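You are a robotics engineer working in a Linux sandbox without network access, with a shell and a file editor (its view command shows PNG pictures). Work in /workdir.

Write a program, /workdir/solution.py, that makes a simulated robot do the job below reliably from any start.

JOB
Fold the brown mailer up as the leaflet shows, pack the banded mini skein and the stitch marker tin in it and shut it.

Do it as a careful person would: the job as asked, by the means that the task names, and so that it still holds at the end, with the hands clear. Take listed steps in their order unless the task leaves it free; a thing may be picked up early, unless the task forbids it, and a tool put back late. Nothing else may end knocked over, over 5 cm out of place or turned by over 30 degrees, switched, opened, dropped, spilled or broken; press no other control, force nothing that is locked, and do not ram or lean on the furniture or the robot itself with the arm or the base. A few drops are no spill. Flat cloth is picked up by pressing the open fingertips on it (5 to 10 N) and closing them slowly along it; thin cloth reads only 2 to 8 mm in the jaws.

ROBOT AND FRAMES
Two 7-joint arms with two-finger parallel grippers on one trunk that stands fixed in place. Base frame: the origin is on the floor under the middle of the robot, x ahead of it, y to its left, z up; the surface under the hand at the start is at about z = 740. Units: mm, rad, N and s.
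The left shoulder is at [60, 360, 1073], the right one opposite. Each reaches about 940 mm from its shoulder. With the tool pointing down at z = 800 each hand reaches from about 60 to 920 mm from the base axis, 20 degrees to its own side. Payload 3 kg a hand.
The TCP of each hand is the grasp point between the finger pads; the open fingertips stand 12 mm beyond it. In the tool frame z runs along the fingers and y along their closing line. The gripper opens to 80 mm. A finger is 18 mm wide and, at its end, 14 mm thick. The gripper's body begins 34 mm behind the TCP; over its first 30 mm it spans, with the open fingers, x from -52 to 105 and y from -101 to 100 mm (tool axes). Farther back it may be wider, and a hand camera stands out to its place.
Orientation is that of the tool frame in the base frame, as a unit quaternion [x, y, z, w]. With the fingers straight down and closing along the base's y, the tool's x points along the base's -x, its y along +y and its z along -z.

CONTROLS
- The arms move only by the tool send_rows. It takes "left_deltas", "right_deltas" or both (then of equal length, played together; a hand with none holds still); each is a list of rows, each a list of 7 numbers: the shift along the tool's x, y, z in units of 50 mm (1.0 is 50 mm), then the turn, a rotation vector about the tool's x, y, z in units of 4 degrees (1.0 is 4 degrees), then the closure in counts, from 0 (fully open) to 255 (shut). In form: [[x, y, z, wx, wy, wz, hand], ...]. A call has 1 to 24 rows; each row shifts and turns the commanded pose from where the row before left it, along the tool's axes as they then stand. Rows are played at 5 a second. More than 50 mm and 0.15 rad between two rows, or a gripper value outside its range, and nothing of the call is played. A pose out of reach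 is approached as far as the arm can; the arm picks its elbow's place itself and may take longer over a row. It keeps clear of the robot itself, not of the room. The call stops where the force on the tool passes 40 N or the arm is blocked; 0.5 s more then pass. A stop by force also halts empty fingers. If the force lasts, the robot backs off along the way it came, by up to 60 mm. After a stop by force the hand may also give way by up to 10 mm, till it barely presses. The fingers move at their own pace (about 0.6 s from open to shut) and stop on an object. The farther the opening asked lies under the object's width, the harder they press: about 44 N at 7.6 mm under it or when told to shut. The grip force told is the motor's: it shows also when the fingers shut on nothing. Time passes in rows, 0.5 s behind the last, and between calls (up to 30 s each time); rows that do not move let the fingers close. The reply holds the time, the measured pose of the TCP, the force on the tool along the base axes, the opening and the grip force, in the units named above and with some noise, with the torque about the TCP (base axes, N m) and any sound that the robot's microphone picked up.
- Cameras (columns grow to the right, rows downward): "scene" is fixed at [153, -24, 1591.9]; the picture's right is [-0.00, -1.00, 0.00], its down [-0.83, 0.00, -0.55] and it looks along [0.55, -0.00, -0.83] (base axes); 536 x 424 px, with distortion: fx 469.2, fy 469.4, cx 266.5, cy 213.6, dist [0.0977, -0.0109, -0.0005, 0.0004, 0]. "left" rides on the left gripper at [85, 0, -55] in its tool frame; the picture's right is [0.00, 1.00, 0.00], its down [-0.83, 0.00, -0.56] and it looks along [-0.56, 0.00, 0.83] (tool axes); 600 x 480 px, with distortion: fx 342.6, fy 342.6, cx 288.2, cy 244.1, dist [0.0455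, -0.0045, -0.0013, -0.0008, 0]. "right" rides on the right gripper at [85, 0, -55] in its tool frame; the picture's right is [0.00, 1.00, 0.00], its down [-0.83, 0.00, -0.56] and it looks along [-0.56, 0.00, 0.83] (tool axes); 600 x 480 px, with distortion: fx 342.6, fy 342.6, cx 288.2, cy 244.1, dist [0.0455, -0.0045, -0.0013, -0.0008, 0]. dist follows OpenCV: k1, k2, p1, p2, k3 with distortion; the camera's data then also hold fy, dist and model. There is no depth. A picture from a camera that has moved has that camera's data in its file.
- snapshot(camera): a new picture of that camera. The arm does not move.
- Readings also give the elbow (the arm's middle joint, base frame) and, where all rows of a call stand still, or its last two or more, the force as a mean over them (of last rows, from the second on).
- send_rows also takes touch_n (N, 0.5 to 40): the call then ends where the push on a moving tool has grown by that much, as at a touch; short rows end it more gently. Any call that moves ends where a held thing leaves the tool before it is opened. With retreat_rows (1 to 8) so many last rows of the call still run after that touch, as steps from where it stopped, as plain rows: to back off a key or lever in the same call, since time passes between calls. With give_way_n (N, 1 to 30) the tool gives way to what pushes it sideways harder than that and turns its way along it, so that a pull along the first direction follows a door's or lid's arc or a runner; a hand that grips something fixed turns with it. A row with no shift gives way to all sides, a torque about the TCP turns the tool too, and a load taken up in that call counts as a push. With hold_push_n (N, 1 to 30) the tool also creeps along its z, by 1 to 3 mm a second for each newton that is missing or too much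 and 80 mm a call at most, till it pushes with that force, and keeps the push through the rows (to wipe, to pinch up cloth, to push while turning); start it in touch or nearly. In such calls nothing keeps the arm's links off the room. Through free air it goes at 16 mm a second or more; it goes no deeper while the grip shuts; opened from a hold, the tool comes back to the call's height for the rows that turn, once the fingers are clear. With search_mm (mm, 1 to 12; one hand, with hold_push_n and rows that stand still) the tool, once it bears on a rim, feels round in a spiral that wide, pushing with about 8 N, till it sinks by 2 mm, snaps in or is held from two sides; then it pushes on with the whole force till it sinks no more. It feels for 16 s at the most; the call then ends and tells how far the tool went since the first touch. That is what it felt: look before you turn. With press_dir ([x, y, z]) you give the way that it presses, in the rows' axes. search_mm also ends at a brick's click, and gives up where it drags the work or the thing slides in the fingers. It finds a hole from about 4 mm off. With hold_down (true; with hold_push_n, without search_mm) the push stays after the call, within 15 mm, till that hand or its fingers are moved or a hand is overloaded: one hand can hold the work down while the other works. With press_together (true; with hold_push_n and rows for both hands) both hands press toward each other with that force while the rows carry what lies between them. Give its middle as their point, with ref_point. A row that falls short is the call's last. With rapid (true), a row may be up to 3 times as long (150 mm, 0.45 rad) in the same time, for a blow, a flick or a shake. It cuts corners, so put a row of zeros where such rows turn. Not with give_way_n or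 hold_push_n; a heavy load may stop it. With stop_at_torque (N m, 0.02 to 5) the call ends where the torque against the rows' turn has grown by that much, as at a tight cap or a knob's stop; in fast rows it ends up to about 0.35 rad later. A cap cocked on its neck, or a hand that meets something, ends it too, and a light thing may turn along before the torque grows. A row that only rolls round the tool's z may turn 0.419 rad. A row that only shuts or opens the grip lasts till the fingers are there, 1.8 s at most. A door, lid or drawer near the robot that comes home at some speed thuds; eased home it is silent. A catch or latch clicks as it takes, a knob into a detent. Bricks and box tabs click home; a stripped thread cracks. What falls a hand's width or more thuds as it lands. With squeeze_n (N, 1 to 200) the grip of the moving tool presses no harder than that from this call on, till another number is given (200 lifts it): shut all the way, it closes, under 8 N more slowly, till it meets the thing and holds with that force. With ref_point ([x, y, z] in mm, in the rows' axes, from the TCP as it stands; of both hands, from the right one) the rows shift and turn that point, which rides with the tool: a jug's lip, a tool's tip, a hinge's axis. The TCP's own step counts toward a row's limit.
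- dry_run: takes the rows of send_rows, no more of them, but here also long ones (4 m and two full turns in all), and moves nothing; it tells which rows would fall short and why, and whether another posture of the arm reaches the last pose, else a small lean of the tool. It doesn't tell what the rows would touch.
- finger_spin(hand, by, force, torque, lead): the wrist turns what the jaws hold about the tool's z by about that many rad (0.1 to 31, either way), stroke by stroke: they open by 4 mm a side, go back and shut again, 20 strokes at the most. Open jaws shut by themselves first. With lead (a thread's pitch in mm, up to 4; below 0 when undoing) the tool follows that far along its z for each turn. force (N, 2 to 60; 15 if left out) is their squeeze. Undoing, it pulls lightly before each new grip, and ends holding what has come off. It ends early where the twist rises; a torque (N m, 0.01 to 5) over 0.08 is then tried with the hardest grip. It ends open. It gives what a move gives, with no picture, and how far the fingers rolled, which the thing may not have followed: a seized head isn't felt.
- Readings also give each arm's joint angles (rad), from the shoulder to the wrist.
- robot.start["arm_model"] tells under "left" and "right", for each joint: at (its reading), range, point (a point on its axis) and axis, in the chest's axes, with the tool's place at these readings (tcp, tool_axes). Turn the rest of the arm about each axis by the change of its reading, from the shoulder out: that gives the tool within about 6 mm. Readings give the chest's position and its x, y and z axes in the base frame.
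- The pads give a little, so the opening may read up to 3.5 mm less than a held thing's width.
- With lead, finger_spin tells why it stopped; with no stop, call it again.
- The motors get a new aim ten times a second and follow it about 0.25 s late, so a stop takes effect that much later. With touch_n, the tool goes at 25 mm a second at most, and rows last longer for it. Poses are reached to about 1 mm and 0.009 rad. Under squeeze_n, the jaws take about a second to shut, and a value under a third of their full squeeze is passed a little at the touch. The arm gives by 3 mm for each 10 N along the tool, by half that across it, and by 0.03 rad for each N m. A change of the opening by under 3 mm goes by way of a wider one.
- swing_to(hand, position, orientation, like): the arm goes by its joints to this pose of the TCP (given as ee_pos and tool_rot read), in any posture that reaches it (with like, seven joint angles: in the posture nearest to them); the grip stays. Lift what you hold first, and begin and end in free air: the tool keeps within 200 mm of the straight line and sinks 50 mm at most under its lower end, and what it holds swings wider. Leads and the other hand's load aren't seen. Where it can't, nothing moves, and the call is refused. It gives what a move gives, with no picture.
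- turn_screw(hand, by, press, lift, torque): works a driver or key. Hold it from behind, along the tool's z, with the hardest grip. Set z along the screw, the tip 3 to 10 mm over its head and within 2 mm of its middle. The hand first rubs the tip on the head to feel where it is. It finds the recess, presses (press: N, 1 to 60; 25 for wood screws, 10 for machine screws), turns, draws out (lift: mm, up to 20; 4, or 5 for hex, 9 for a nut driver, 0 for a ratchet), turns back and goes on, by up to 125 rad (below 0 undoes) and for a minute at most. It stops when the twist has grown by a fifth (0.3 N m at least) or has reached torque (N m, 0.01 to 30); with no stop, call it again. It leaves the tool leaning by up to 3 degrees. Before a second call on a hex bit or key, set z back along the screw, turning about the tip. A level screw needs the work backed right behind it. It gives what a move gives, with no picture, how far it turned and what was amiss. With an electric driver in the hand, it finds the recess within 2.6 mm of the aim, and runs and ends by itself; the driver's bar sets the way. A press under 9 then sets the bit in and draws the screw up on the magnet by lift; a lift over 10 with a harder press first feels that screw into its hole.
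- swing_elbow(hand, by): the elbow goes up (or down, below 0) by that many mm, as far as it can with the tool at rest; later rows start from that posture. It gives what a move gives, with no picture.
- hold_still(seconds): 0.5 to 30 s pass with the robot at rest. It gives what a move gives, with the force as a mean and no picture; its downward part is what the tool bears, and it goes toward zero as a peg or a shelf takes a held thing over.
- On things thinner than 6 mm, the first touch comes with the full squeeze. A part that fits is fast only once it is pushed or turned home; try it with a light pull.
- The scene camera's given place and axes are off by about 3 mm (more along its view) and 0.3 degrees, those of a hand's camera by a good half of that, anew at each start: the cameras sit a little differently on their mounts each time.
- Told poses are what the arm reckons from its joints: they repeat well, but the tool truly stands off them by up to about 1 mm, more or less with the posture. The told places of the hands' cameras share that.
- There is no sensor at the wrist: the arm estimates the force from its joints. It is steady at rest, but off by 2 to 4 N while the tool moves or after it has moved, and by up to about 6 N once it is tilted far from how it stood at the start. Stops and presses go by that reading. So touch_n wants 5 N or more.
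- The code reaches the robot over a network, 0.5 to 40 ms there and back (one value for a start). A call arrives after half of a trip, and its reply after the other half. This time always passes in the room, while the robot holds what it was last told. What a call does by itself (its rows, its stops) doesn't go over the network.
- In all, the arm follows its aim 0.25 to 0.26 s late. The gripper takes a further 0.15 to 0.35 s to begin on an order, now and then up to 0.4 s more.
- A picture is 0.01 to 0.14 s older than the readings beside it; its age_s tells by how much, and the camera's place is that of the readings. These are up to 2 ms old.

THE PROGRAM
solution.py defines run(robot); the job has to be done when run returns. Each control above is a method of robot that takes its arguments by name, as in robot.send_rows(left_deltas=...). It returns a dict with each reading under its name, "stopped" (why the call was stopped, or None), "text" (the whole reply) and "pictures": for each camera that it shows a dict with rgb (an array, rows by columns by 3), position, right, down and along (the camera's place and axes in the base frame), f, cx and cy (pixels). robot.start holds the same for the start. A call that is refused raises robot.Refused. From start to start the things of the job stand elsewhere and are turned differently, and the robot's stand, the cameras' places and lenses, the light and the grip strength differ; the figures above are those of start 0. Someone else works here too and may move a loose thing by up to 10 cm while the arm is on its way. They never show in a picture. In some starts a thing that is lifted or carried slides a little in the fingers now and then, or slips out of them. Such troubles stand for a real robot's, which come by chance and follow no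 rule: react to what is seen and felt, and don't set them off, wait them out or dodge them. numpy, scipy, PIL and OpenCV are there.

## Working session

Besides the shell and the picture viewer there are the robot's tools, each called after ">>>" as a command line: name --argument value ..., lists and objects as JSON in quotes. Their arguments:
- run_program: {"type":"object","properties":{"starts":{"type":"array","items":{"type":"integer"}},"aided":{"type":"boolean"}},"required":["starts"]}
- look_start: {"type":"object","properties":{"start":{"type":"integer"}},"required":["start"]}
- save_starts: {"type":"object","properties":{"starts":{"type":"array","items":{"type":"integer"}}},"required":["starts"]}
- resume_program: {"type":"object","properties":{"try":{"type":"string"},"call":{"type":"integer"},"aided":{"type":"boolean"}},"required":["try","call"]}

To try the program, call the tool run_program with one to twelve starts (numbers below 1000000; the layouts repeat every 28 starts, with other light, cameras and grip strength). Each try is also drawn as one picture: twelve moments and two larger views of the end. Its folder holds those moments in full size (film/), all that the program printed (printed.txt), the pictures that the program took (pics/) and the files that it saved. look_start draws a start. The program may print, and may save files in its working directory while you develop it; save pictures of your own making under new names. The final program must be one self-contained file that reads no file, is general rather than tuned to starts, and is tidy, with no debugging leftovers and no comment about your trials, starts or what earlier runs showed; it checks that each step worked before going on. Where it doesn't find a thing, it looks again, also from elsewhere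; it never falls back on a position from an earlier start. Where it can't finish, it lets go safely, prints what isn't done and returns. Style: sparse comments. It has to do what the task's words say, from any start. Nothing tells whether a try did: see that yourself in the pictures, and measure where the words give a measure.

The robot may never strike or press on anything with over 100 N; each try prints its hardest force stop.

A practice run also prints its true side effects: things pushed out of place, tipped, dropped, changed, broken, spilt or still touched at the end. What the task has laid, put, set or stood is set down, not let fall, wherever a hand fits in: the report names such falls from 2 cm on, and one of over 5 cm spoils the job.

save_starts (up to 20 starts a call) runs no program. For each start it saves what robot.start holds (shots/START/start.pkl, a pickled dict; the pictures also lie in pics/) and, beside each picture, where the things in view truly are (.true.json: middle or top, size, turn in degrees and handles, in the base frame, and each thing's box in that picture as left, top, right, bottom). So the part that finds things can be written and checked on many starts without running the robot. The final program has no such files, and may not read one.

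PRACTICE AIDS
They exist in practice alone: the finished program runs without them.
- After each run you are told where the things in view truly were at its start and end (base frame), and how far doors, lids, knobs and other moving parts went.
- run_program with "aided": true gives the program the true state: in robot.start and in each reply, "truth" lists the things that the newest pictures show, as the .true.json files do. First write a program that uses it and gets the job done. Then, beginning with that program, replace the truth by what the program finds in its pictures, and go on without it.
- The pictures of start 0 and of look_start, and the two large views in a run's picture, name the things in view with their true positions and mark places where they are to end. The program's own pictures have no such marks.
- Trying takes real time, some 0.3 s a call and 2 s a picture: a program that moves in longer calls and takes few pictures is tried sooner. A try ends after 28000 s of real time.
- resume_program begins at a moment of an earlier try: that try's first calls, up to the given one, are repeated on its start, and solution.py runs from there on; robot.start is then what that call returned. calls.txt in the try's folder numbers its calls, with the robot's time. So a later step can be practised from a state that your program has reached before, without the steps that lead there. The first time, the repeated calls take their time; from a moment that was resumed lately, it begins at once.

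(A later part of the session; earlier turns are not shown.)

>>> run_program --starts '[0,7,10,14]' --aided true

```text
start 0: the program ran to its end; ended at 465 s after 242 calls; force stops 2, the hardest at 45 N; side effects: yarn box left inner is still touched; picture: runs/057_start0/film.png
truly, at the start (base frame, mm): brown mailer middle [579.0, -9.0, 741.0], turned -148.0 degrees; banded mini skein middle [851.0, 205.0, 752.0], turned 93.0 degrees; brown mailer inside top [581.0, -12.0, 743.0], turned -148.0 degrees; stitch marker tin middle [481.0, -245.0, 749.0], turned -168.0 degrees; brown mailer left front ear middle [629.0, 125.0, 741.0], turned to -0.0 degrees (shut 90.0, open 0.0); brown mailer right lid wing middle [581.0, -212.0, 741.0], turned to 0.0 degrees (shut 90.0, open 0.0); brown mailer left inner wall middle [748.0, 98.0, 741.0], turned to 0.0 degrees (shut 90.0, open 0.0); brown mailer left wall top middle [718.0, 79.0, 741.0], turned to 0.0 degrees (shut 90.0, open 0.0); brown mailer tuck flap middle [715.0, -225.0, 741.0], turned to -0.0 degrees (shut 90.0, open 0.0); brown mailer lid middle [671.0, -155.0, 741.0], turned to -0.0 degrees (shut 90.0, open 0.0); brown mailer left outer wall middle [686.0, 59.0, 741.0], turned to -0.0 degrees (shut 90.0, open 0.0); brown mailer right back ear middle [528.0, -142.0, 741.0], turned to 0.0 degrees (shut 90.0, open 0.0); brown mailer front wall middle [532.0, 65.0, 741.0], turned to 0.0 degrees (shut 90.0, open 0.0); brown mailer back wall middle [626.0, -83.0, 741.0], turned to -0.0 degrees (shut 90.0, open 0.0); mailer leaflet middle [915.0, -227.0, 873.0], turned -135.0 degrees; brown mailer left lid wing middle [762.0, -98.0, 741.0], turned to 0.0 degrees (shut 90.0, open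 0.0)
truly, at the end (base frame, mm): brown mailer middle [497.0, -124.0, 741.0], turned -98.0 degrees; banded mini skein middle [849.0, 204.0, 752.0]; brown mailer inside top [501.0, -125.0, 743.0], turned -98.0 degrees; stitch marker tin middle [631.0, -365.0, 749.0], turned -168.0 degrees; brown mailer left inner wall middle [510.0, -39.0, 812.0], turned to 20.8 degrees (shut 90.0, open 0.0); brown mailer left wall top middle [515.0, -5.0, 803.0], turned to 83.8 degrees (shut 90.0, open 0.0); brown mailer left outer wall middle [513.0, -17.0, 771.0], turned to 62.7 degrees (shut 90.0, open 0.0); brown mailer left front ear middle [480.0, -32.0, 774.0], turned to 91.4 degrees (shut 90.0, open 0.0); brown mailer left back ear middle [540.0, -39.0, 774.0], turned to 87.3 degrees (shut 90.0, open 0.0); brown mailer left lid wing middle [578.0, -28.0, 860.0], turned to 1.4 degrees (shut 90.0, open 0.0); brown mailer right wall top middle [484.0, -214.0, 809.0], turned to 89.6 degrees (shut 90.0, open 0.0); brown mailer right lid wing middle [547.0, -239.0, 859.0], turned to 0.0 degrees (shut 90.0, open 0.0); brown mailer front wall middle [444.0, -116.0, 775.0], turned to 89.9 degrees (shut 90.0, open 0.0); brown mailer back wall middle [551.0, -132.0, 775.0], turned to 89.8 degrees (shut 90.0, open 0.0); brown mailer lid middle [563.0, -134.0, 860.0], turned to -13.0 degrees (shut 90.0, open 0.0); brown mailer right outer wall middle [484.0, -217.0, 775.0], turned to 89.6 degrees (shut 90.0, open 0.0)
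truly, parts that move: brown mailer left front ear turns from 90 (shut) to 0 (open) degrees: -0 at the start, -46 to 157.4 on the way, 91.4 at the end; brown mailer right lid wing turns from 90 (shut) to 0 (open) degrees: 0 at the start, 0 to 0.7 on the way, 0 at the end; brown mailer left inner wall turns from 90 (shut) to 0 (open) degrees: 0 at the start, 0 to 90.7 on the way, 20.8 at the end; brown mailer left wall top turns from 90 (shut) to 0 (open) degrees: 0 at the start, -4 to 100.2 on the way, 83.8 at the end; brown mailer tuck flap turns from 90 (shut) to 0 (open) degrees: -0 at the start, -9.5 to 89.7 on the way, 15.9 at the end; brown mailer lid turns from 90 (shut) to 0 (open) degrees: -0 at the start, -34.5 to 11.4 on the way, -13 at the end; brown mailer left outer wall turns from 90 (shut) to 0 (open) degrees: -0 at the start, -0 to 87.5 on the way, 62.7 at the end; brown mailer right back ear turns from 90 (shut) to 0 (open) degrees: 0 at the start, -16.1 to 141.2 on the way, 89.5 at the end

start 7: the program ran to its end; ended at 753 s after 390 calls; force stops 2, the hardest at 45 N; side effects: yarn box flap is still touched; stitch marker tin was let fall 3 cm into its place; picture: runs/057_start7/film.png
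truly, at the start (base frame, mm): brown mailer middle [659.0, -144.0, 741.0], turned 122.0 degrees; banded mini skein middle [882.0, 65.0, 752.0], turned -137.0 degrees; brown mailer inside top [656.0, -147.0, 743.0], turned 122.0 degrees; stitch marker tin middle [368.0, -337.0, 749.0], turned 52.0 degrees; brown mailer left lid wing middle [570.0, -327.0, 741.0], turned to 0.0 degrees (shut 90.0, open 0.0); brown mailer tuck flap middle [443.0, -281.0, 741.0], turned to -0.0 degrees (shut 90.0, open 0.0); brown mailer lid middle [513.0, -237.0, 741.0], turned to -0.0 degrees (shut 90.0, open 0.0); brown mailer right inner wall middle [552.0, 25.0, 741.0], turned to 0.0 degrees (shut 90.0, open 0.0); brown mailer left back ear middle [647.0, -287.0, 741.0], turned to 0.0 degrees (shut 90.0, open 0.0); brown mailer right wall top middle [571.0, -6.0, 741.0], turned to 0.0 degrees (shut 90.0, open 0.0); brown mailer back wall middle [585.0, -191.0, 741.0], turned to -0.0 degrees (shut 90.0, open 0.0); brown mailer right outer wall middle [591.0, -37.0, 741.0], turned to -0.0 degrees (shut 90.0, open 0.0); brown mailer right lid wing middle [455.0, -147.0, 741.0], turned to 0.0 degrees (shut 90.0, open 0.0); brown mailer right front ear middle [671.0, -2.0, 741.0], turned to -0.0 degrees (shut 90.0, open 0.0); brown mailer right back ear middle [525.0, -94.0, 741.0], turned to 0.0 degrees (shut 90.0, open 0.0); brown mailer left outer wall middle [727.0, -252.0, 741.0], turned to -0.0 degrees (shut 90.0, open 0.0)
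truly, at the end (base frame, mm): brown mailer middle [459.0, -145.0, 741.0], turned -98.0 degrees; banded mini skein middle [484.0, -123.0, 761.0]; brown mailer inside top [463.0, -146.0, 743.0], turned -98.0 degrees; stitch marker tin middle [484.0, -188.0, 766.0], turned 6.0 degrees; brown mailer right lid wing middle [472.0, -229.0, 853.0], turned to 93.4 degrees (shut 90.0, open 0.0); brown mailer tuck flap middle [465.0, -146.0, 908.0], turned to 78.6 degrees (shut 90.0, open 0.0); brown mailer lid middle [507.0, -152.0, 859.0], turned to 20.7 degrees (shut 90.0, open 0.0); brown mailer right wall top middle [446.0, -235.0, 809.0], turned to 89.4 degrees (shut 90.0, open 0.0); brown mailer right inner wall middle [447.0, -231.0, 776.0], turned to 90.0 degrees (shut 90.0, open 0.0); brown mailer right outer wall middle [446.0, -238.0, 775.0], turned to 89.7 degrees (shut 90.0, open 0.0); brown mailer right back ear middle [480.0, -240.0, 776.0], turned to 89.5 degrees (shut 90.0, open 0.0); brown mailer left lid wing middle [495.0, -69.0, 853.0], turned to 92.8 degrees (shut 90.0, open 0.0); brown mailer front wall middle [406.0, -138.0, 775.0], turned to 89.7 degrees (shut 90.0, open 0.0); brown mailer back wall middle [517.0, -154.0, 775.0], turned to 83.6 degrees (shut 90.0, open 0.0); brown mailer left back ear middle [506.0, -61.0, 776.0], turned to 89.4 degrees (shut 90.0, open 0.0); brown mailer left wall top middle [472.0, -56.0, 809.0], turned to 87.9 degrees (shut 90.0, open 0.0)
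truly, parts that move: brown mailer left lid wing turns from 90 (shut) to 0 (open) degrees: 0 at the start, 0 to 158.3 on the way, 92.8 at the end; brown mailer tuck flap turns from 90 (shut) to 0 (open) degrees: -0 at the start, -11.2 to 101.6 on the way, 78.6 at the end; brown mailer lid turns from 90 (shut) to 0 (open) degrees: -0 at the start, -37.4 to 20.7 on the way, 20.7 at the end; brown mailer right inner wall turns from 90 (shut) to 0 (open) degrees: 0 at the start, 0 to 132.8 on the way, 90 at the end; brown mailer left back ear turns from 90 (shut) to 0 (open) degrees: 0 at the start, -30 to 142 on the way, 89.4 at the end; brown mailer right wall top turns from 90 (shut) to 0 (open) degrees: 0 at the start, -3.9 to 91 on the way, 89.4 at the end; brown mailer back wall turns from 90 (shut) to 0 (open) degrees: -0 at the start, -0.4 to 149 on the way, 83.6 at the end; brown mailer right outer wall turns from 90 (shut) to 0 (open) degrees: -0 at the start, -0.3 to 90.5 on the way, 89.7 at the end

start 10: the program ran to its end; ended at 221 s after 120 calls; force stops 3, the hardest at 42 N; side effects: yarn box front is still touched; yarn box flap is still touched; picture: runs/057_start10/film.png
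truly, at the start (base frame, mm): brown mailer middle [411.0, 291.0, 741.0], turned -53.0 degrees; banded mini skein middle [412.0, 589.0, 752.0], turned -20.0 degrees; brown mailer inside top [414.0, 294.0, 743.0], turned -53.0 degrees; stitch marker tin middle [389.0, 12.0, 749.0], turned 51.0 degrees; brown mailer left back ear middle [411.0, 434.0, 741.0], turned to 0.0 degrees (shut 90.0, open 0.0); brown mailer left inner wall middle [290.0, 451.0, 741.0], turned to 0.0 degrees (shut 90.0, open 0.0); brown mailer left lid wing middle [485.0, 481.0, 741.0], turned to 0.0 degrees (shut 90.0, open 0.0); brown mailer left wall top middle [312.0, 422.0, 741.0], turned to 0.0 degrees (shut 90.0, open 0.0); brown mailer left outer wall middle [334.0, 393.0, 741.0], turned to -0.0 degrees (shut 90.0, open 0.0); brown mailer back wall middle [481.0, 344.0, 741.0], turned to -0.0 degrees (shut 90.0, open 0.0); brown mailer lid middle [549.0, 396.0, 741.0], turned to -0.0 degrees (shut 90.0, open 0.0); brown mailer left front ear middle [273.0, 330.0, 741.0], turned to -0.0 degrees (shut 90.0, open 0.0); brown mailer right inner wall middle [531.0, 132.0, 741.0], turned to 0.0 degrees (shut 90.0, open 0.0); mailer leaflet middle [792.0, 218.0, 873.0], turned -91.0 degrees; brown mailer right wall top middle [509.0, 160.0, 741.0], turned to 0.0 degrees (shut 90.0, open 0.0); brown mailer tuck flap middle [615.0, 445.0, 741.0], turned to -0.0 degrees (shut 90.0, open 0.0)
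truly, at the end (base frame, mm): brown mailer middle [347.0, 227.0, 741.0], turned -80.0 degrees; banded mini skein middle [412.0, 589.0, 752.0], turned -20.0 degrees; brown mailer inside top [351.0, 228.0, 743.0], turned -80.0 degrees; brown mailer front wall middle [312.0, 221.0, 769.0], turned to 124.0 degrees (shut 90.0, open 0.0); brown mailer back wall middle [372.0, 232.0, 760.0], turned to 147.4 degrees (shut 90.0, open 0.0); brown mailer lid middle [335.0, 225.0, 829.0], turned to -46.3 degrees (shut 90.0, open 0.0); brown mailer tuck flap middle [348.0, 227.0, 861.0], turned to -140.0 degrees (shut 90.0, open 0.0); brown mailer right front ear middle [318.0, 112.0, 776.0], turned to -38.1 degrees (shut 90.0, open 0.0); brown mailer right back ear middle [399.0, 124.0, 768.0], turned to -27.8 degrees (shut 90.0, open 0.0); brown mailer right lid wing middle [353.0, 120.0, 829.0], turned to 0.1 degrees (shut 90.0, open 0.0); brown mailer right outer wall middle [369.0, 102.0, 742.0], turned to 0.2 degrees (shut 90.0, open 0.0); brown mailer left front ear middle [281.0, 326.0, 776.0], turned to -38.1 degrees (shut 90.0, open 0.0); brown mailer left back ear middle [361.0, 342.0, 768.0], turned to -27.8 degrees (shut 90.0, open 0.0); brown mailer left lid wing middle [316.0, 330.0, 829.0], turned to 0.4 degrees (shut 90.0, open 0.0); brown mailer right wall top middle [375.0, 66.0, 742.0], turned to 0.0 degrees (shut 90.0, open 0.0); brown mailer left outer wall middle [325.0, 352.0, 742.0], turned to 0.0 degrees (shut 90.0, open 0.0)
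truly, parts that move: brown mailer left back ear turns from 90 (shut) to 0 (open) degrees: 0 at the start, -27.8 to 0.1 on the way, -27.8 at the end; brown mailer left inner wall turns from 90 (shut) to 0 (open) degrees: 0 at the start, 0 to 0 on the way, 0 at the end; brown mailer left lid wing turns from 90 (shut) to 0 (open) degrees: 0 at the start, 0 to 0.7 on the way, 0.4 at the end; brown mailer left wall top turns from 90 (shut) to 0 (open) degrees: 0 at the start, 0 to 0 on the way, 0 at the end; brown mailer left outer wall turns from 90 (shut) to 0 (open) degrees: -0 at the start, -0 to 1.4 on the way, 0 at the end; brown mailer back wall turns from 90 (shut) to 0 (open) degrees: -0 at the start, -0.1 to 147.5 on the way, 147.4 at the end; brown mailer lid turns from 90 (shut) to 0 (open) degrees: -0 at the start, -95.8 to 10.7 on the way, -46.3 at the end; brown mailer left front ear turns from 90 (shut) to 0 (open) degrees: -0 at the start, -73.3 to 0.1 on the way, -38.1 at the end

start 14: the program ran to its end; ended at 66 s after 39 calls; force stops 0; side effects: none; picture: runs/057_start14/film.png
truly, at the start (base frame, mm): brown mailer middle [610.0, -8.0, 741.0], turned -137.0 degrees; banded mini skein middle [751.0, 282.0, 752.0], turned -16.0 degrees; brown mailer inside top [613.0, -11.0, 743.0], turned -137.0 degrees; stitch marker tin middle [561.0, -301.0, 749.0], turned -149.0 degrees; brown mailer right back ear middle [585.0, -149.0, 741.0], turned to 0.0 degrees (shut 90.0, open 0.0); brown mailer right inner wall middle [464.0, -145.0, 741.0], turned to 0.0 degrees (shut 90.0, open 0.0); brown mailer right wall top middle [490.0, -120.0, 741.0], turned to -0.0 degrees (shut 90.0, open 0.0); brown mailer right outer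 wall middle [517.0, -95.0, 741.0], turned to -0.0 degrees (shut 90.0, open 0.0); brown mailer right lid wing middle [650.0, -208.0, 741.0], turned to 0.0 degrees (shut 90.0, open 0.0); brown mailer left front ear middle [635.0, 132.0, 741.0], turned to -0.0 degrees (shut 90.0, open 0.0); brown mailer front wall middle [551.0, 55.0, 741.0], turned to 0.0 degrees (shut 90.0, open 0.0); brown mailer right front ear middle [468.0, -23.0, 741.0], turned to -0.0 degrees (shut 90.0, open 0.0); brown mailer back wall middle [670.0, -73.0, 741.0], turned to -0.0 degrees (shut 90.0, open 0.0); brown mailer left outer wall middle [703.0, 78.0, 741.0], turned to -0.0 degrees (shut 90.0, open 0.0); brown mailer left wall top middle [730.0, 103.0, 741.0], turned to 0.0 degrees (shut 90.0, open 0.0); brown mailer lid middle [728.0, -135.0, 741.0], turned to -0.0 degrees (shut 90.0, open 0.0)
truly, at the end (base frame, mm): brown mailer middle [591.0, -57.0, 742.0], turned -126.0 degrees; banded mini skein middle [751.0, 282.0, 752.0], turned -16.0 degrees; brown mailer inside top [594.0, -59.0, 743.0], turned -126.0 degrees; stitch marker tin middle [488.0, 227.0, 749.0], turned -148.0 degrees; brown mailer tuck flap middle [798.0, -206.0, 742.0], turned to 0.0 degrees (shut 90.0, open 0.0); brown mailer front wall middle [520.0, -6.0, 742.0], turned to 0.0 degrees (shut 90.0, open 0.0); brown mailer left front ear middle [587.0, 86.0, 742.0], turned to 0.1 degrees (shut 90.0, open 0.0); brown mailer lid middle [732.0, -158.0, 742.0], turned to 0.0 degrees (shut 90.0, open 0.0); brown mailer right front ear middle [454.0, -100.0, 742.0], turned to 0.0 degrees (shut 90.0, open 0.0); brown mailer left lid wing middle [794.0, -71.0, 742.0], turned to 0.0 degrees (shut 90.0, open 0.0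); brown mailer left outer wall middle [665.0, 46.0, 742.0], turned to 0.0 degrees (shut 90.0, open 0.0); brown mailer right lid wing middle [669.0, -245.0, 742.0], turned to 0.1 degrees (shut 90.0, open 0.0); brown mailer left wall top middle [686.0, 76.0, 742.0], turned to 0.0 degrees (shut 90.0, open 0.0); brown mailer right outer wall middle [517.0, -160.0, 742.0], turned to 0.0 degrees (shut 90.0, open 0.0); brown mailer back wall middle [662.0, -108.0, 742.0], turned to -0.0 degrees (shut 90.0, open 0.0); brown mailer left inner wall middle [707.0, 105.0, 742.0], turned to 0.0 degrees (shut 90.0, open 0.0)
truly, parts that move: brown mailer right back ear turns from 90 (shut) to 0 (open) degrees: 0 at the start, 0 to 0.1 on the way, 0.1 at the end; brown mailer right inner wall turns from 90 (shut) to 0 (open) degrees: 0 at the start, 0 to 0 on the way, 0 at the end; brown mailer right wall top turns from 90 (shut) to 0 (open) degrees: -0 at the start, -0 to -0 on the way, 0 at the end; brown mailer right outer wall turns from 90 (shut) to 0 (open) degrees: -0 at the start, -0 to -0 on the way, 0 at the end; brown mailer right lid wing turns from 90 (shut) to 0 (open) degrees: 0 at the start, 0 to 0.1 on the way, 0.1 at the end; brown mailer left front ear turns from 90 (shut) to 0 (open) degrees: -0 at the start, -0 to 0.1 on the way, 0.1 at the end; brown mailer front wall turns from 90 (shut) to 0 (open) degrees: 0 at the start, 0 to 0 on the way, 0 at the end; brown mailer right front ear turns from 90 (shut) to 0 (open) degrees: -0 at the start, -0 to -0 on the way, 0 at the end
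```

```bash
cd /workdir; ls dev runs | head -120; wc -l dev/*.py; cat dev/logs.sh dev/mk.sh
```

```text
dev:
base.py
dbg.py
e1.py
e2.py
e3.py
e4.py
e_side.py
ed.py
env.py
feas.pkl
feasA.pkl
feasB.pkl
fold.py
geo.py
job.py
joints.py
k1.py
k2.py
k3.py
k4.py
kin.py
lay.py
lid.py
lidlog.sh
log.sh
logs.sh
maps.py
mk.sh
model.py
mont.py
pack.py
pk.py
plan.py
scene.py
t_plan.py
tab.py
view.py
vis0.py

runs:
003_start0
004_start0
005_start3
006_start3
007_start3
008_start3
009_start3
010_start3
011_start3
012_start3
013_start3
014_start3
015_start3
016_start27
017_start27
018_start27
019_start27
020_start27
021_start27
022_start27
023_start27
024_start27
025_start27
026_start27
027_start27
027_start55
028_start27
028_start55
029_start55
030_start55
031_start55
032_start55
033_start55
034_start55
035_start55
036_start55
037_start55
038_start55
039_start55
040_start55
041_start55
042_start55
043_start55
044_start55
045_start55
046_start55
047_start55
048_start55
049_start55
050_start55
051_start55
052_start55
053_start55
054_start1
054_start13
054_start18
054_start19
054_start21
054_start8
054_start9
055_start0
055_start10
055_start11
055_start12
055_start14
055_start17
055_start2
055_start25
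055_start5
055_start7
056_start0
056_start10
056_start14
056_start7
057_start0
057_start10
057_start14
057_start7
  232 dev/base.py
   63 dev/dbg.py
   17 dev/e1.py
   12 dev/e2.py
   11 dev/e3.py
   41 dev/e4.py
   13 dev/e_side.py
    6 dev/ed.py
   39 dev/env.py
  199 dev/fold.py
   11 dev/geo.py
  194 dev/job.py
    8 dev/joints.py
   23 dev/k1.py
   38 dev/k2.py
   18 dev/k3.py
   18 dev/k4.py
   98 dev/kin.py
    6 dev/lay.py
   94 dev/lid.py
   17 dev/maps.py
  120 dev/model.py
   10 dev/mont.py
   66 dev/pack.py
   39 dev/pk.py
   95 dev/plan.py
   97 dev/scene.py
   20 dev/t_plan.py
   14 dev/tab.py
   86 dev/view.py
   10 dev/vis0.py
 1715 total
cd /workdir; for d in $(ls -d runs/* | tail -$1); do echo $d; cut -c1-${4:-200} $d/log.txt | sed -n "$2,$3p"; done; date
cd /workdir/dev; cat base.py dbg.py view.py model.py fold.py lid.py scene.py plan.py pack.py job.py "$@" > ../solution.py; python3 -m py_compile ../solution.py
```

```bash
cd /workdir; cat dev/base.py dev/dbg.py dev/e4.py
```

```text
import itertools
import re
import numpy as np
import cv2
from scipy.spatial.transform import Rotation as Rot

A = np.array
UP = A([0., 0., 1.])
HANDS = ('left', 'right')
SIDE = {'left': -1, 'right': 1}
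OTHER = {'left': 'right', 'right': 'left'}
SHOULDER = {'left': A([60, 360, 1073.]), 'right': A([60, -360, 1073.])}
TIP, TABLE = 12., 740.
EASY = [.12, .3, .09, 2., 0., .9, -.8]


class Trouble(Exception):
    pass


def unit(v):
    v = A(v, float)
    return v / np.linalg.norm(v)


def rot(axis, deg):
    return Rot.from_euler(axis, deg, degrees=True).as_matrix()


def sin(deg):
    return np.sin(np.radians(deg))


def cos(deg):
    return np.cos(np.radians(deg))


def wrap(deg):
    return (deg + 180) % 360 - 180


def down(heading, lean=0):
    """Fingers down, camera toward the heading; the wrist leans toward the camera's side."""
    return rot('z', heading) @ rot('y', lean) @ np.diag([1., -1., -1.])


class Place:
    """A frame on the table; with side = -1 its x axis is mirrored."""

    def __init__(self, origin, yaw, side=1):
        self.o, self.yaw, self.side = A(origin, float), yaw, side
        self.R = rot('z', yaw) @ np.diag([side, 1., 1.])

    def of(self, hand):
        return Place(self.o, self.yaw, SIDE[hand])

    def at(self, p, R, gap=None, ref=(0, 0, TIP)):
        """The hand pose that puts the tool point ref at p."""
        tcp = self.o + self.R @ (A(p, float) - R @ A(ref, float))
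        return tcp, self.R @ R @ np.diag([1., self.side, 1.]), gap

    def world(self, p):
        return self.o + A(p, float) @ self.R.T

    def local(self, P):
        return (A(P, float) - self.o) @ self.R


def heading_of(R):
    return np.degrees(np.arctan2(R[0, 1], -R[1, 1]))


def twist(h, pose):
    """How far the wrist is rolled from the middle of its range, which ends at about 160 degrees."""
    x, y, _ = pose[0] - SHOULDER[h]
    return wrap(heading_of(pose[1]) - np.degrees(np.arctan2(y, x)) + 134 * SIDE[h])


def stretch(h, pose):
    """The distance from the shoulder to the wrist, which can be from about 220 to 718."""
    wrist = (pose[0] - SHOULDER[h]) @ pose[1] - [0, 0, 207]
    return np.hypot(np.hypot(*wrist[:2]) - 88, wrist[2])


class Mirrored:
    """The robot as seen in a mirror along its middle, for work on its left side."""
    FLIPS = {'deltas': [1, -1, 1, -1, 1, -1, 1], 'tool_rot': [-1, 1, -1, 1], 'orientation': [-1, 1, -1, 1],
             **dict.fromkeys(('ee_pos', 'elbow', 'position', 'press_dir', 'wrist_force', 'mean force'), [1, -1, 1])}

    def __init__(self, robot, readings):
        self.robot, self.Refused, self.start = robot, robot.Refused, self.flip(readings)

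    def __getattr__(self, name):
        return lambda **args: self.flip(getattr(self.robot, name)(**self.flip(args)))

    def flip(self, values):
        out = {}
        for key, value in values.items():
            hand, _, rest = key.partition('_')
            kind, key = (rest, OTHER[hand] + '_' + rest) if hand in HANDS else (key, key)
            if kind in self.FLIPS:
                value = [[v * f for v, f in zip(row, self.FLIPS[kind])] for row in value] if kind == 'deltas' else (A(value) * self.FLIPS[kind]).tolist()
            elif kind in ('hand', 'camera'):
                value = OTHER[value]
            elif kind == 'pictures':
                value = {OTHER.get(name, name): {**shot, **{k: A(shot[k]) * [1, -1, 1] for k in ('position', 'right', 'down', 'along')}}
                         for name, shot in value.items()}
            out[key] = value
        return out


class Arms:
    def __init__(self, robot):
        self.robot = robot
        self.last = robot.start
        self.gap = {h: float(robot.start[h + '_width']) for h in HANDS}
        self.aim = {h: self.pose(h) for h in HANDS}
        self.clicks = 0

    def pose(self, h):
        return A(self.last[h + '_ee_pos'], float), Rot.from_quat(self.last[h + '_tool_rot']).as_matrix()

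    def point(self, h, ref=(0, 0, TIP)):
        p, R = self.pose(h)
        return p + R @ A(ref, float)

    def force(self, h):
        return A(self.last.get(h + '_mean force', self.last[h + '_wrist_force']), float)

    def width(self, h):
        return self.last[h + '_width']

    def note(self, reply):
        self.last = reply
        self.clicks += str(reply.get('heard')).count('click')

    def wait(self, seconds):
        self.note(self.robot.hold_still(seconds=seconds))

    def move(self, h, *poses, **opts):
        return self.play({h: poses}, **opts)

    def shift(self, h, by, gap=None, **opts):
        p, R = self.aim[h]
        return self.move(h, (p + by, R, gap), **opts)

    def sync(self, h):
        self.aim[h] = (self.pose(h)[0], self.aim[h][1])

    def leave(self, h, *poses, **opts):
        """Moves out into free air, where the measured pose tells the commanded one."""
        self.move(h, *poses, **opts)
        if np.linalg.norm(self.pose(h)[0] - self.aim[h][0]) > 1.5:
            self.wait(.5)
            self.sync(h)

    def settle(self, h):
        """Brings the arm into its easy posture, with the hand where it is."""
        p, R = self.aim[h]
        self.note(self.robot.swing_to(hand=h, position=list(map(float, p)), orientation=list(map(float, Rot.from_matrix(R).as_quat())), like=EASY))

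    def travel(self, goals, height=0, **opts):
        """Goes up, across at no less than that height of the fingertips, and down, turning each wrist within its range."""
        paths = {}
        for h, (p, R, gap) in goals.items():
            p0, R0 = self.aim[h]
            a, b = (A([*q[:2], max(q[2], TABLE + TIP + height)]) for q in (p0, p))
            turn, about = heading_of(R) - heading_of(R0), twist(h, (p, R)) - twist(h, (p0, R0))
            turn = about + wrap(turn - about)
            lean = Rot.from_matrix((rot('z', turn) @ R0).T @ R).as_rotvec()
            paths[h] = [(a + (b - a) * t, rot('z', turn * t) @ R0 @ Rot.from_rotvec(lean * t).as_matrix(), gap if t else None)
                        for t in np.linspace(0, 1, 4)] + [(p, R, gap)]
        self.play(paths, **opts)

    def snapshot(self, h):
        return self.robot.snapshot(camera=h)['pictures'][h], self.last

    def jaws(self, h, gap, **opts):
        self.move(h, *[(*self.aim[h], gap)] * 2, **opts)
        return self.width(h)

    def play(self, paths, step=40., turn=8.4, carry=False, **opts):
        """Moves the hands through their lists of (position, rotation, gap); tells whether a touch ended it."""
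        rows = self.subdivide(paths, step, turn)
        while rows:
            part, rows, before = rows[:24], rows[24:], dict(self.aim)
            deltas = {h + '_deltas': [self.row(h, *r[h]) for r in part] for h in paths}
            self.note(self.robot.send_rows(**deltas, **opts))
            why = self.last['stopped'] or ''
            short = [v for k, v in self.last.items() if 'out of reach' in k]
            if 'as much as was asked' in why and not short:
                for h in paths:
                    self.aim[h] = self.nearest(h, [before[h]] + [r[h][:2] for r in part])
                return True
            if not (why or short):
                continue
            for h in HANDS if why else paths:
                self.aim[h] = self.pose(h)
            if 'touch_n' in opts and 'force on the tool' in why:
                return True
            if short or carry or 'left the tool' not in why:
                raise Trouble(why or 'out of reach: %s' % short[0])
            done = re.search(r'row (\d+)', why)
            rest = (part[int(done[1]):] if done else []) + rows or part[-1:]
            rows = self.subdivide({h: [r[h] for r in rest] for h in paths}, step, turn)
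        return False

    def subdivide(self, paths, step, turn):
        now = {h: (*self.aim[h], self.gap[h]) for h in paths}
        rows = []
        for goals in zip(*paths.values()):
            legs = {h: (p - now[h][0], Rot.from_matrix(now[h][1].T @ R).as_rotvec(), now[h][2] if g is None else g)
                    for h, (p, R, g) in zip(paths, goals)}
            size = max(max(np.linalg.norm(d) / step, np.degrees(np.linalg.norm(w)) / turn) for d, w, _ in legs.values())
            n = max(1, int(np.ceil(size - 1e-6)))
            rows += [{h: (now[h][0] + d * k / n, now[h][1] @ Rot.from_rotvec(w * k / n).as_matrix(), g)
                      for h, (d, w, g) in legs.items()} for k in range(1, n + 1)]
            now = rows[-1]
        return rows

    def row(self, h, p, R, gap):
        p0, R0 = self.aim[h]
        self.aim[h], self.gap[h] = (p, R), gap
        turn = np.degrees(Rot.from_matrix(R0.T @ R).as_rotvec())
        return [*map(float, R0.T @ (p - p0) / 50), *map(float, turn / 4), int(np.clip(round(255 - gap * 255 / 80), 0, 255))]

    def nearest(self, h, line):
        here, spots = self.pose(h)[0], []
        for (a, _), (b, R) in zip(line, line[1:]):
            t = np.clip((here - a) @ (b - a) / max((b - a) @ (b - a), 1e-9), 0, 1)
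            spots.append((a + t * (b - a), R))
        return min(spots, key=lambda s: np.linalg.norm(s[0] - here))

import builtins, traceback, pickle
np.set_printoptions(precision=1, suppress=True, linewidth=200)
SHORT = {'front wall': 'F', 'back wall': 'B', 'lid': 'lid', 'tuck flap': 'tuck', 'left front ear': 'lfe', 'left back ear': 'lbe', 'right front ear': 'rfe', 'right back ear': 'rbe', 'left outer wall': 'lo', 'left wall top': 'lt', 'left inner wall': 'li', 'right outer wall': 'ro', 'right wall top': 'rt', 'right inner wall': 'ri', 'left lid wing': 'lw', 'right lid wing': 'rw'}
TRUE = {}
FLIP = [1]

def print(*a, f='log.txt', **k):
    with open(f, 'a') as fh:
        builtins.print(*a, file=fh, **k)

def angles(T, old={}):
    s = ''
    for k, v in SHORT.items():
        t = T.get('brown mailer ' + k)
        if t and abs(t['now'] - old.get(v, 0)) > 1.5:
            old[v] = t['now']; s += '%s=%.0f ' % (v, t['now'])
    for k, v in (('brown mailer', 'M'), ('banded mini skein', 'S'), ('stitch marker tin', 'T')):
        m = T.get(k)
        if m and np.abs(A([*m['centre'], m.get('yaw', 999), m.get('tilt', 99)]) - old.get(v, 0)).max() > 1.5:
            old[v] = [*m['centre'], m.get('yaw', 999), m.get('tilt', 99)]; s += '|%s %d %d %d y%d t%d' % (v, *old[v])
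    return s

def true_place(r=None, k='brown mailer'):
    m = TRUE[k]
    return Place([m['centre'][0], m['centre'][1] * FLIP[0], 740], m['yaw'] if FLIP[0] > 0 else wrap(180 - m['yaw']))

def true_state():
    M = true_place()
    s = dict(x=M.o[0], y=M.o[1], z=740., yaw=M.yaw)
    for k in SHORT:
        if 'brown mailer ' + k in TRUE:
            n = k.replace(' wall', '').replace(' flap', '').replace('lid wing', 'wing')
            if FLIP[0] < 0 and n.split()[0] in HANDS: n = OTHER[n.split()[0]] + n[n.index(' '):]
            s[n] = TRUE['brown mailer ' + k]['now']
    return s

class Spy:
    def __init__(self, robot, n=0):
        self._r = robot; self.start = robot.start; self.Refused = robot.Refused; self.n = n; self.M = None
        TRUE.update({t['name']: t for t in robot.start.get('truth', [])})
    def __getattr__(self, name):
        def call(**k):
            r = getattr(self._r, name)(**k)
            if name == 'dry_run': return r
            self.n += 1
            T = {t['name']: t for t in r.get('truth', [])}; TRUE.update({k: {**TRUE.get(k, {}), **t} for k, t in T.items()})
            st = [f for f in traceback.extract_stack()[:-1] if f.name not in ('play', 'move', 'shift', 'jaws', 'wait', 'leave', 'travel', '<lambda>', 'both', 'pinch')][-1]
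            M = Place([*TRUE['brown mailer']['centre'][:2], 740], TRUE['brown mailer']['yaw']) if 'brown mailer' in TRUE else self.M() if self.M else Place([0, 0, 740], 0)
            s = ''
            for h in HANDS:
                if h + '_deltas' in k:
                    p = A(r[h + '_ee_pos']) + Rot.from_quat(r[h + '_tool_rot']).as_matrix()[:, 2] * TIP
                    F = A(r[h + '_wrist_force']) @ M.R
                    s += ' %s(%.0f %.0f %.1f)%sw%.1f' % (h[0], *M.local(p), 'F(%.0f %.0f %.0f)' % tuple(F) if np.linalg.norm(F) > 6 else '', r[h + '_width'])
            odd = [l[:130] for l in r['text'].split('\n') if not l.startswith(('left_', 'right_', 'chest', 'time', 'left joints', 'right joints', 'stops so')) and name not in ('snapshot', 'swing_to')]
            odd = ['touch' if 'as much as' in l else l for l in odd]
            s += ' ' + angles(T) + ' ' + ' '.join(odd)
            if s.strip(): print('%d %.0fs %s%s' % (self.n, r.get('time', 0), st.name if name != 'snapshot' else 'pic', s))
            with open('trace.pkl', 'ab') as fh:
                pickle.dump((self.n, name, {a: b for a, b in r.items() if a != 'pictures'}), fh)
            return r
        return call

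SHOTS = []
_snap = Arms.snapshot
def _snapshot(self, h):
    s = _snap(self, h); SHOTS.append((h, s)); return s
Arms.snapshot = _snapshot

def dump(job, kind, **k):
    with open('looks.pkl', 'ab') as fh:
        pickle.dump(dict(kind=kind, shots=list(SHOTS), white=job.white, card=job.card, before=job.mailer and job.mailer.state, true=true_state() if TRUE else None,
                         things={n: TRUE.get(n) for n in ('banded mini skein', 'stitch marker tin')}, flip=FLIP[0], **k), fh)
    del SHOTS[:]

class Aided(Job):
    def views(self, *hands, **k):
        FLIP[0] = -1 if isinstance(self.a.robot, Mirrored) else 1
        if SHOTS: dump(self, 'other')
        return Job.views(self, *hands, **k)
    def recognise(self, views, expected):
        dump(self, 'look', expected=expected)
        return self.mailer.but(expected).but(true_state())

def run(robot):
    robot = Spy(robot)
    job = Aided(robot)
    try:
        for i, step in enumerate(job.steps()):
            print('STEP', i, 'after call', robot.n)
            for attempt in range(4):
                try:
                    step(); break
                except Trouble as e:
                    print('TROUBLE', e)
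                    if i not in (0, 8, 9): raise
                    job.let_go()
            else: break
    except Trouble as e:
        print('TROUBLE', e)
    except Exception:
        print(traceback.format_exc())
    dump(job, 'other')
```

```bash
cd /workdir; cat dev/job.py
```

```text
class Job:
    def __init__(self, robot):
        self.a, self.white, self.card = Arms(robot), {}, dict.fromkeys(HANDS, .14)
        self.mailer, self.things, self.mirror = None, {}, 1

    @property
    def M(self):
        return self.mailer.place()

    def views(self, *hands, zoom=1):
        return [View(*self.a.snapshot(h), self.white[h], self.card[h], zoom) for h in hands or HANDS]

    def overview(self):
        """Yields ever more pictures of the table from high above."""
        a, shots = self.a, []
        for stops in ([(690, 80, 250), (410, 115, 285)], [(560, 320, 240), (560, -180, 240)]):
            for x, y, apart in stops:
                a.travel({h: Place([x, self.mirror * y, TABLE], 0).at([0, -SIDE[h] * apart, 380], down(180, -11), 80) for h in HANDS}, 280)
                shots += [(h, a.snapshot(h)) for h in HANDS]
            self.white = self.white or {h: colour_cast([s[0]['rgb'] for k, s in shots if k == h]) for h in HANDS}
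            yield [(h, View(*s, self.white[h], self.card[h])) for h, s in shots]

    def survey(self):
        for named in self.overview():
            views = [v for _, v in named]
            self.mailer, self.things = find_blank(views), {name: find_thing(name, views) for name in WIDTH}
            if self.mailer and all(self.things.values()):
                break
        else:
            raise Trouble('the flat mailer, the skein or the tin is not in sight')
        middle = self.M.world(grid(PIVOT, 70, 7, 3))
        for h in HANDS:
            seen = np.concatenate([v.sample(v.tan, middle)[v.sample(v.clear, middle) > .99] for k, v in named if k == h])
            self.card[h] *= np.median(seen) / .14 if len(seen) > 20 else 1
        self.plan = Plan(Table(views, self.mailer, self.things), self.M, (1, -1) if self.mirror > 0 else (1,))
        if self.plan.work.side < 0:
            self.a, self.mirror = Arms(Mirrored(self.a.robot, self.a.last)), -1
            self.white, self.card = ({OTHER[h]: v for h, v in d.items()} for d in (self.white, self.card))
            self.survey()

    def stand_by(self, *hands):
        self.a.travel({h: Place([430, -430 * SIDE[h], TABLE], 0).at([0, 0, 290], down(-150 * SIDE[h])) for h in hands}, 280)
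        for h in hands:
            self.a.settle(h)

    def take(self, name, h, grip, height):
        a, T, (tips, R) = self.a, self.things[name], grip
        self.stand_by(OTHER[h])
        a.travel({h: T.at(tips + [0, 0, 55], R, 80)}, height)
        seen = find_thing(name, self.views(h), T.o, 150)
        if not seen:
            raise Trouble('the %s is gone' % name)
        self.things[name] = seen = Place(seen.o, T.yaw + (name == 'skein') * wrap(2 * (seen.yaw - T.yaw)) / 2)
        if np.linalg.norm(seen.o - T.o) > 15 or abs(seen.yaw - T.yaw) > 15:
            raise Trouble('the %s was moved' % name)
        a.move(h, seen.at(tips + [0, 0, 30], R, WIDTH[name] + 14))
        if a.move(h, seen.at(tips, R), step=3, touch_n=9):
            a.leave(h, seen.at(tips + [0, 0, 30], R))
            raise Trouble('the fingers met something beside the %s' % name)
        a.move(h, *[seen.at(tips - [0, 0, 10 * abs(R[2, 1])], R, 0)] * 5, squeeze_n=20)
        a.jaws(h, 0)
        a.shift(h, UP * 15, step=8, carry=True)
        self.check_grip(name, h)

    def check_grip(self, name, h):
        if not WIDTH[name] * (.4 if name == 'skein' else .88) < self.a.width(h) < WIDTH[name] + 8:
            raise Trouble('the %s is not in the fingers' % name)

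    def put_by(self, name):
        h, (tips, R), spot = Chooser(self.plan, self.things).parking(name)
        self.take(name, h, (tips, R), 130)
        a = self.a
        a.travel({h: spot.at(tips + [0, 0, 30], R)}, 42, step=25, carry=True)
        a.move(h, spot.at(tips + [0, 0, .5], R), step=3, touch_n=9, carry=True)
        a.jaws(h, WIDTH[name] + 20, squeeze_n=200)
        a.leave(h, spot.at(tips + [0, 0, 60], R))
        self.things[name] = spot

    def bring(self):
        """Clears the way, cages the flat blank between both hands and slides it to where they reach all round it."""
        self.survey()
        for name in WIDTH:
            if not Chooser(self.plan, self.things).may_stay(name):
                self.put_by(name)
        a, way = self.a, self.plan.way
        while len(way) > 1:
            n, pair = best_stroke(way)
            if n < 2:
                raise Trouble('the blank is out of reach')

            def cage(*stops, **opts):
                return a.play({h: [notch(h, W, pair[h], clear, z) for W, clear, z in stops] for h in HANDS}, **opts)
            self.stand_by(*HANDS)
            a.travel({h: notch(h, way[0], pair[h], 8, 40) for h in HANDS}, 130)
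            seen = self.mailer.fit(self.views(zoom=.4), dict(x=5, y=5, yaw=2))
            print('cage', seen.share, seen.place().o - true_place(a.last).o, seen['yaw'] - true_place(a.last).yaw)
            if seen.share < .6 or np.linalg.norm(seen.place().o - way[0].o) > 15:
                raise Trouble('the blank is not where it was')
            M, way = seen.place(), way[1:]
            cage((M, 8, 32), (M, 8, 8), step=10)
            cage((M, 8, .8), step=1.5)
            cage((M, .5, .8), step=3)
            cage(*[(W, .5, .8) for W in way[:n - 1]], step=18)
            way = way[n - 2:]
            cage((way[0], 8, 3), (way[0], 8, 60))
            self.mailer = Mailer(x=way[0].o[0], y=way[0].o[1], z=TABLE, yaw=way[0].yaw)
        self.look({})

    def look(self, expected):
        a, M = self.a, self.M
        side = np.interp(M.o[0], [380, 500], [25, -20])
        a.travel({h: M.of(h).at([200 * cos(side), 200 * sin(side), 270], down(side, 15), 80) for h in HANDS})
        for h in HANDS:
            a.settle(h)
        self.mailer = self.recognise(self.views(), expected)

    def start_walls(self):
        Folder(self.a).start_walls(self.M)
        self.look({'front': 20, 'tuck': 20})

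    def walls(self):
        f = Folder(self.a)
        f.fold_front(self.M)
        f.pull_back(self.M)
        f.fold_back(self.M)
        self.look({'front': 89, 'back': 83, 'lid': -16, 'tuck': 15, **{h + ' ' + e: -13 for h in HANDS for e in ('front ear', 'back ear')}})

    def ears(self, h):
        f, M = Folder(self.a), self.plan.work
        f.hold_front(OTHER[h], self.M, M)
        self.mailer = self.mailer.but(dict(x=M.o[0], y=M.o[1], yaw=M.yaw))
        f.fold_ears(h, M)
        f.drop_front(OTHER[h], M)
        self.look({h + ' front ear': 93, h + ' back ear': 82, 'back': 72})

    def start_sides(self):
        Folder(self.a).start_sides(self.M)
        self.look({h + ' inner': 17 for h in HANDS})

    def side(self, h):
        f, M = Folder(self.a), self.plan.work
        f.hold_front(OTHER[h], self.M, M, 45)
        self.mailer = self.mailer.but(dict(x=M.o[0], y=M.o[1], yaw=M.yaw))
        f.raise_side(h, M)
        f.roll_side(h, M, h == 'right')
        self.look({h + ' outer': 90, h + ' top': 90, h + ' inner': 90, h + ' front ear': 90, h + ' back ear': 90, 'back': 90})

    def pack(self, name):
        a, M = self.a, self.M
        _, h, (tips, R) = Chooser(self.plan, self.things).picks(name, self.things[name], M)[0]
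        self.take(name, h, (tips, R), 270)
        if name == 'skein':
            ahead = R[0, 0] * tips[0] < 0
            N, R = M.of(h if ahead else OTHER[h]), rot('x', 31) @ rot('y', 2) @ down(-34 if ahead else 146)
            tips = A([-50, 8, 61])
        else:
            N, R, tips = M.of(h), down(270), A([self.room * SIDE[h] * 32, 21, 28])
        self.room = N.side
        a.travel({h: N.at(tips + [-230 * N.side * -SIDE[h], -50, 90], R)}, 150, step=25, carry=True)
        a.move(h, N.at(tips + [0, -20, 70], R), N.at(tips + [0, 0, 25], R), step=20, carry=True)
        self.check_grip(name, h)
        a.move(h, N.at(tips, R), step=3, touch_n=9, carry=True)
        a.jaws(h, WIDTH[name] + 6, squeeze_n=200)
        a.leave(h, N.at(tips + [0, 0, 25], R), N.at(tips + [0, -40, 110], R), N.at([SIDE[h] * N.side * 150, -110, 250], R))
        del self.things[name]
        self.look({})

    def crease(self):
        Closer(self.a).crease(self.M, self.mailer['lid'] + self.mailer['back'] - 90, self.mailer['tuck'])
        self.look({'tuck': 56, 'right wing': 92})

    def lower(self):
        Closer(self.a).lower(self.M, self.mailer['lid'] + self.mailer['back'] - 90)
        self.look({'lid': 32, 'left wing': 92, 'back': 87})

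    def shut(self):
        Closer(self.a).tuck_in(self.M)
        self.look({'lid': 92, 'tuck': 90})

    def let_go(self):
        a = self.a
        for h in HANDS:
            a.aim[h] = a.pose(h)
            a.jaws(h, min(a.width(h) + 24, 80), squeeze_n=200)
        for h in HANDS:
            p, R = a.aim[h]
            if p[2] < TABLE + 270:
                p = p - 70 * R[:, 2]
                a.leave(h, (p, R, None), (A([*p[:2], TABLE + 290]), R, None), step=15)

    def steps(self):
        return [self.bring, self.start_walls, self.walls, lambda: self.ears('right'), lambda: self.ears('left'), self.start_sides,
                lambda: self.side('right'), lambda: self.side('left'), lambda: self.pack('skein'), lambda: self.pack('tin'), self.crease, self.lower, self.shut]
```

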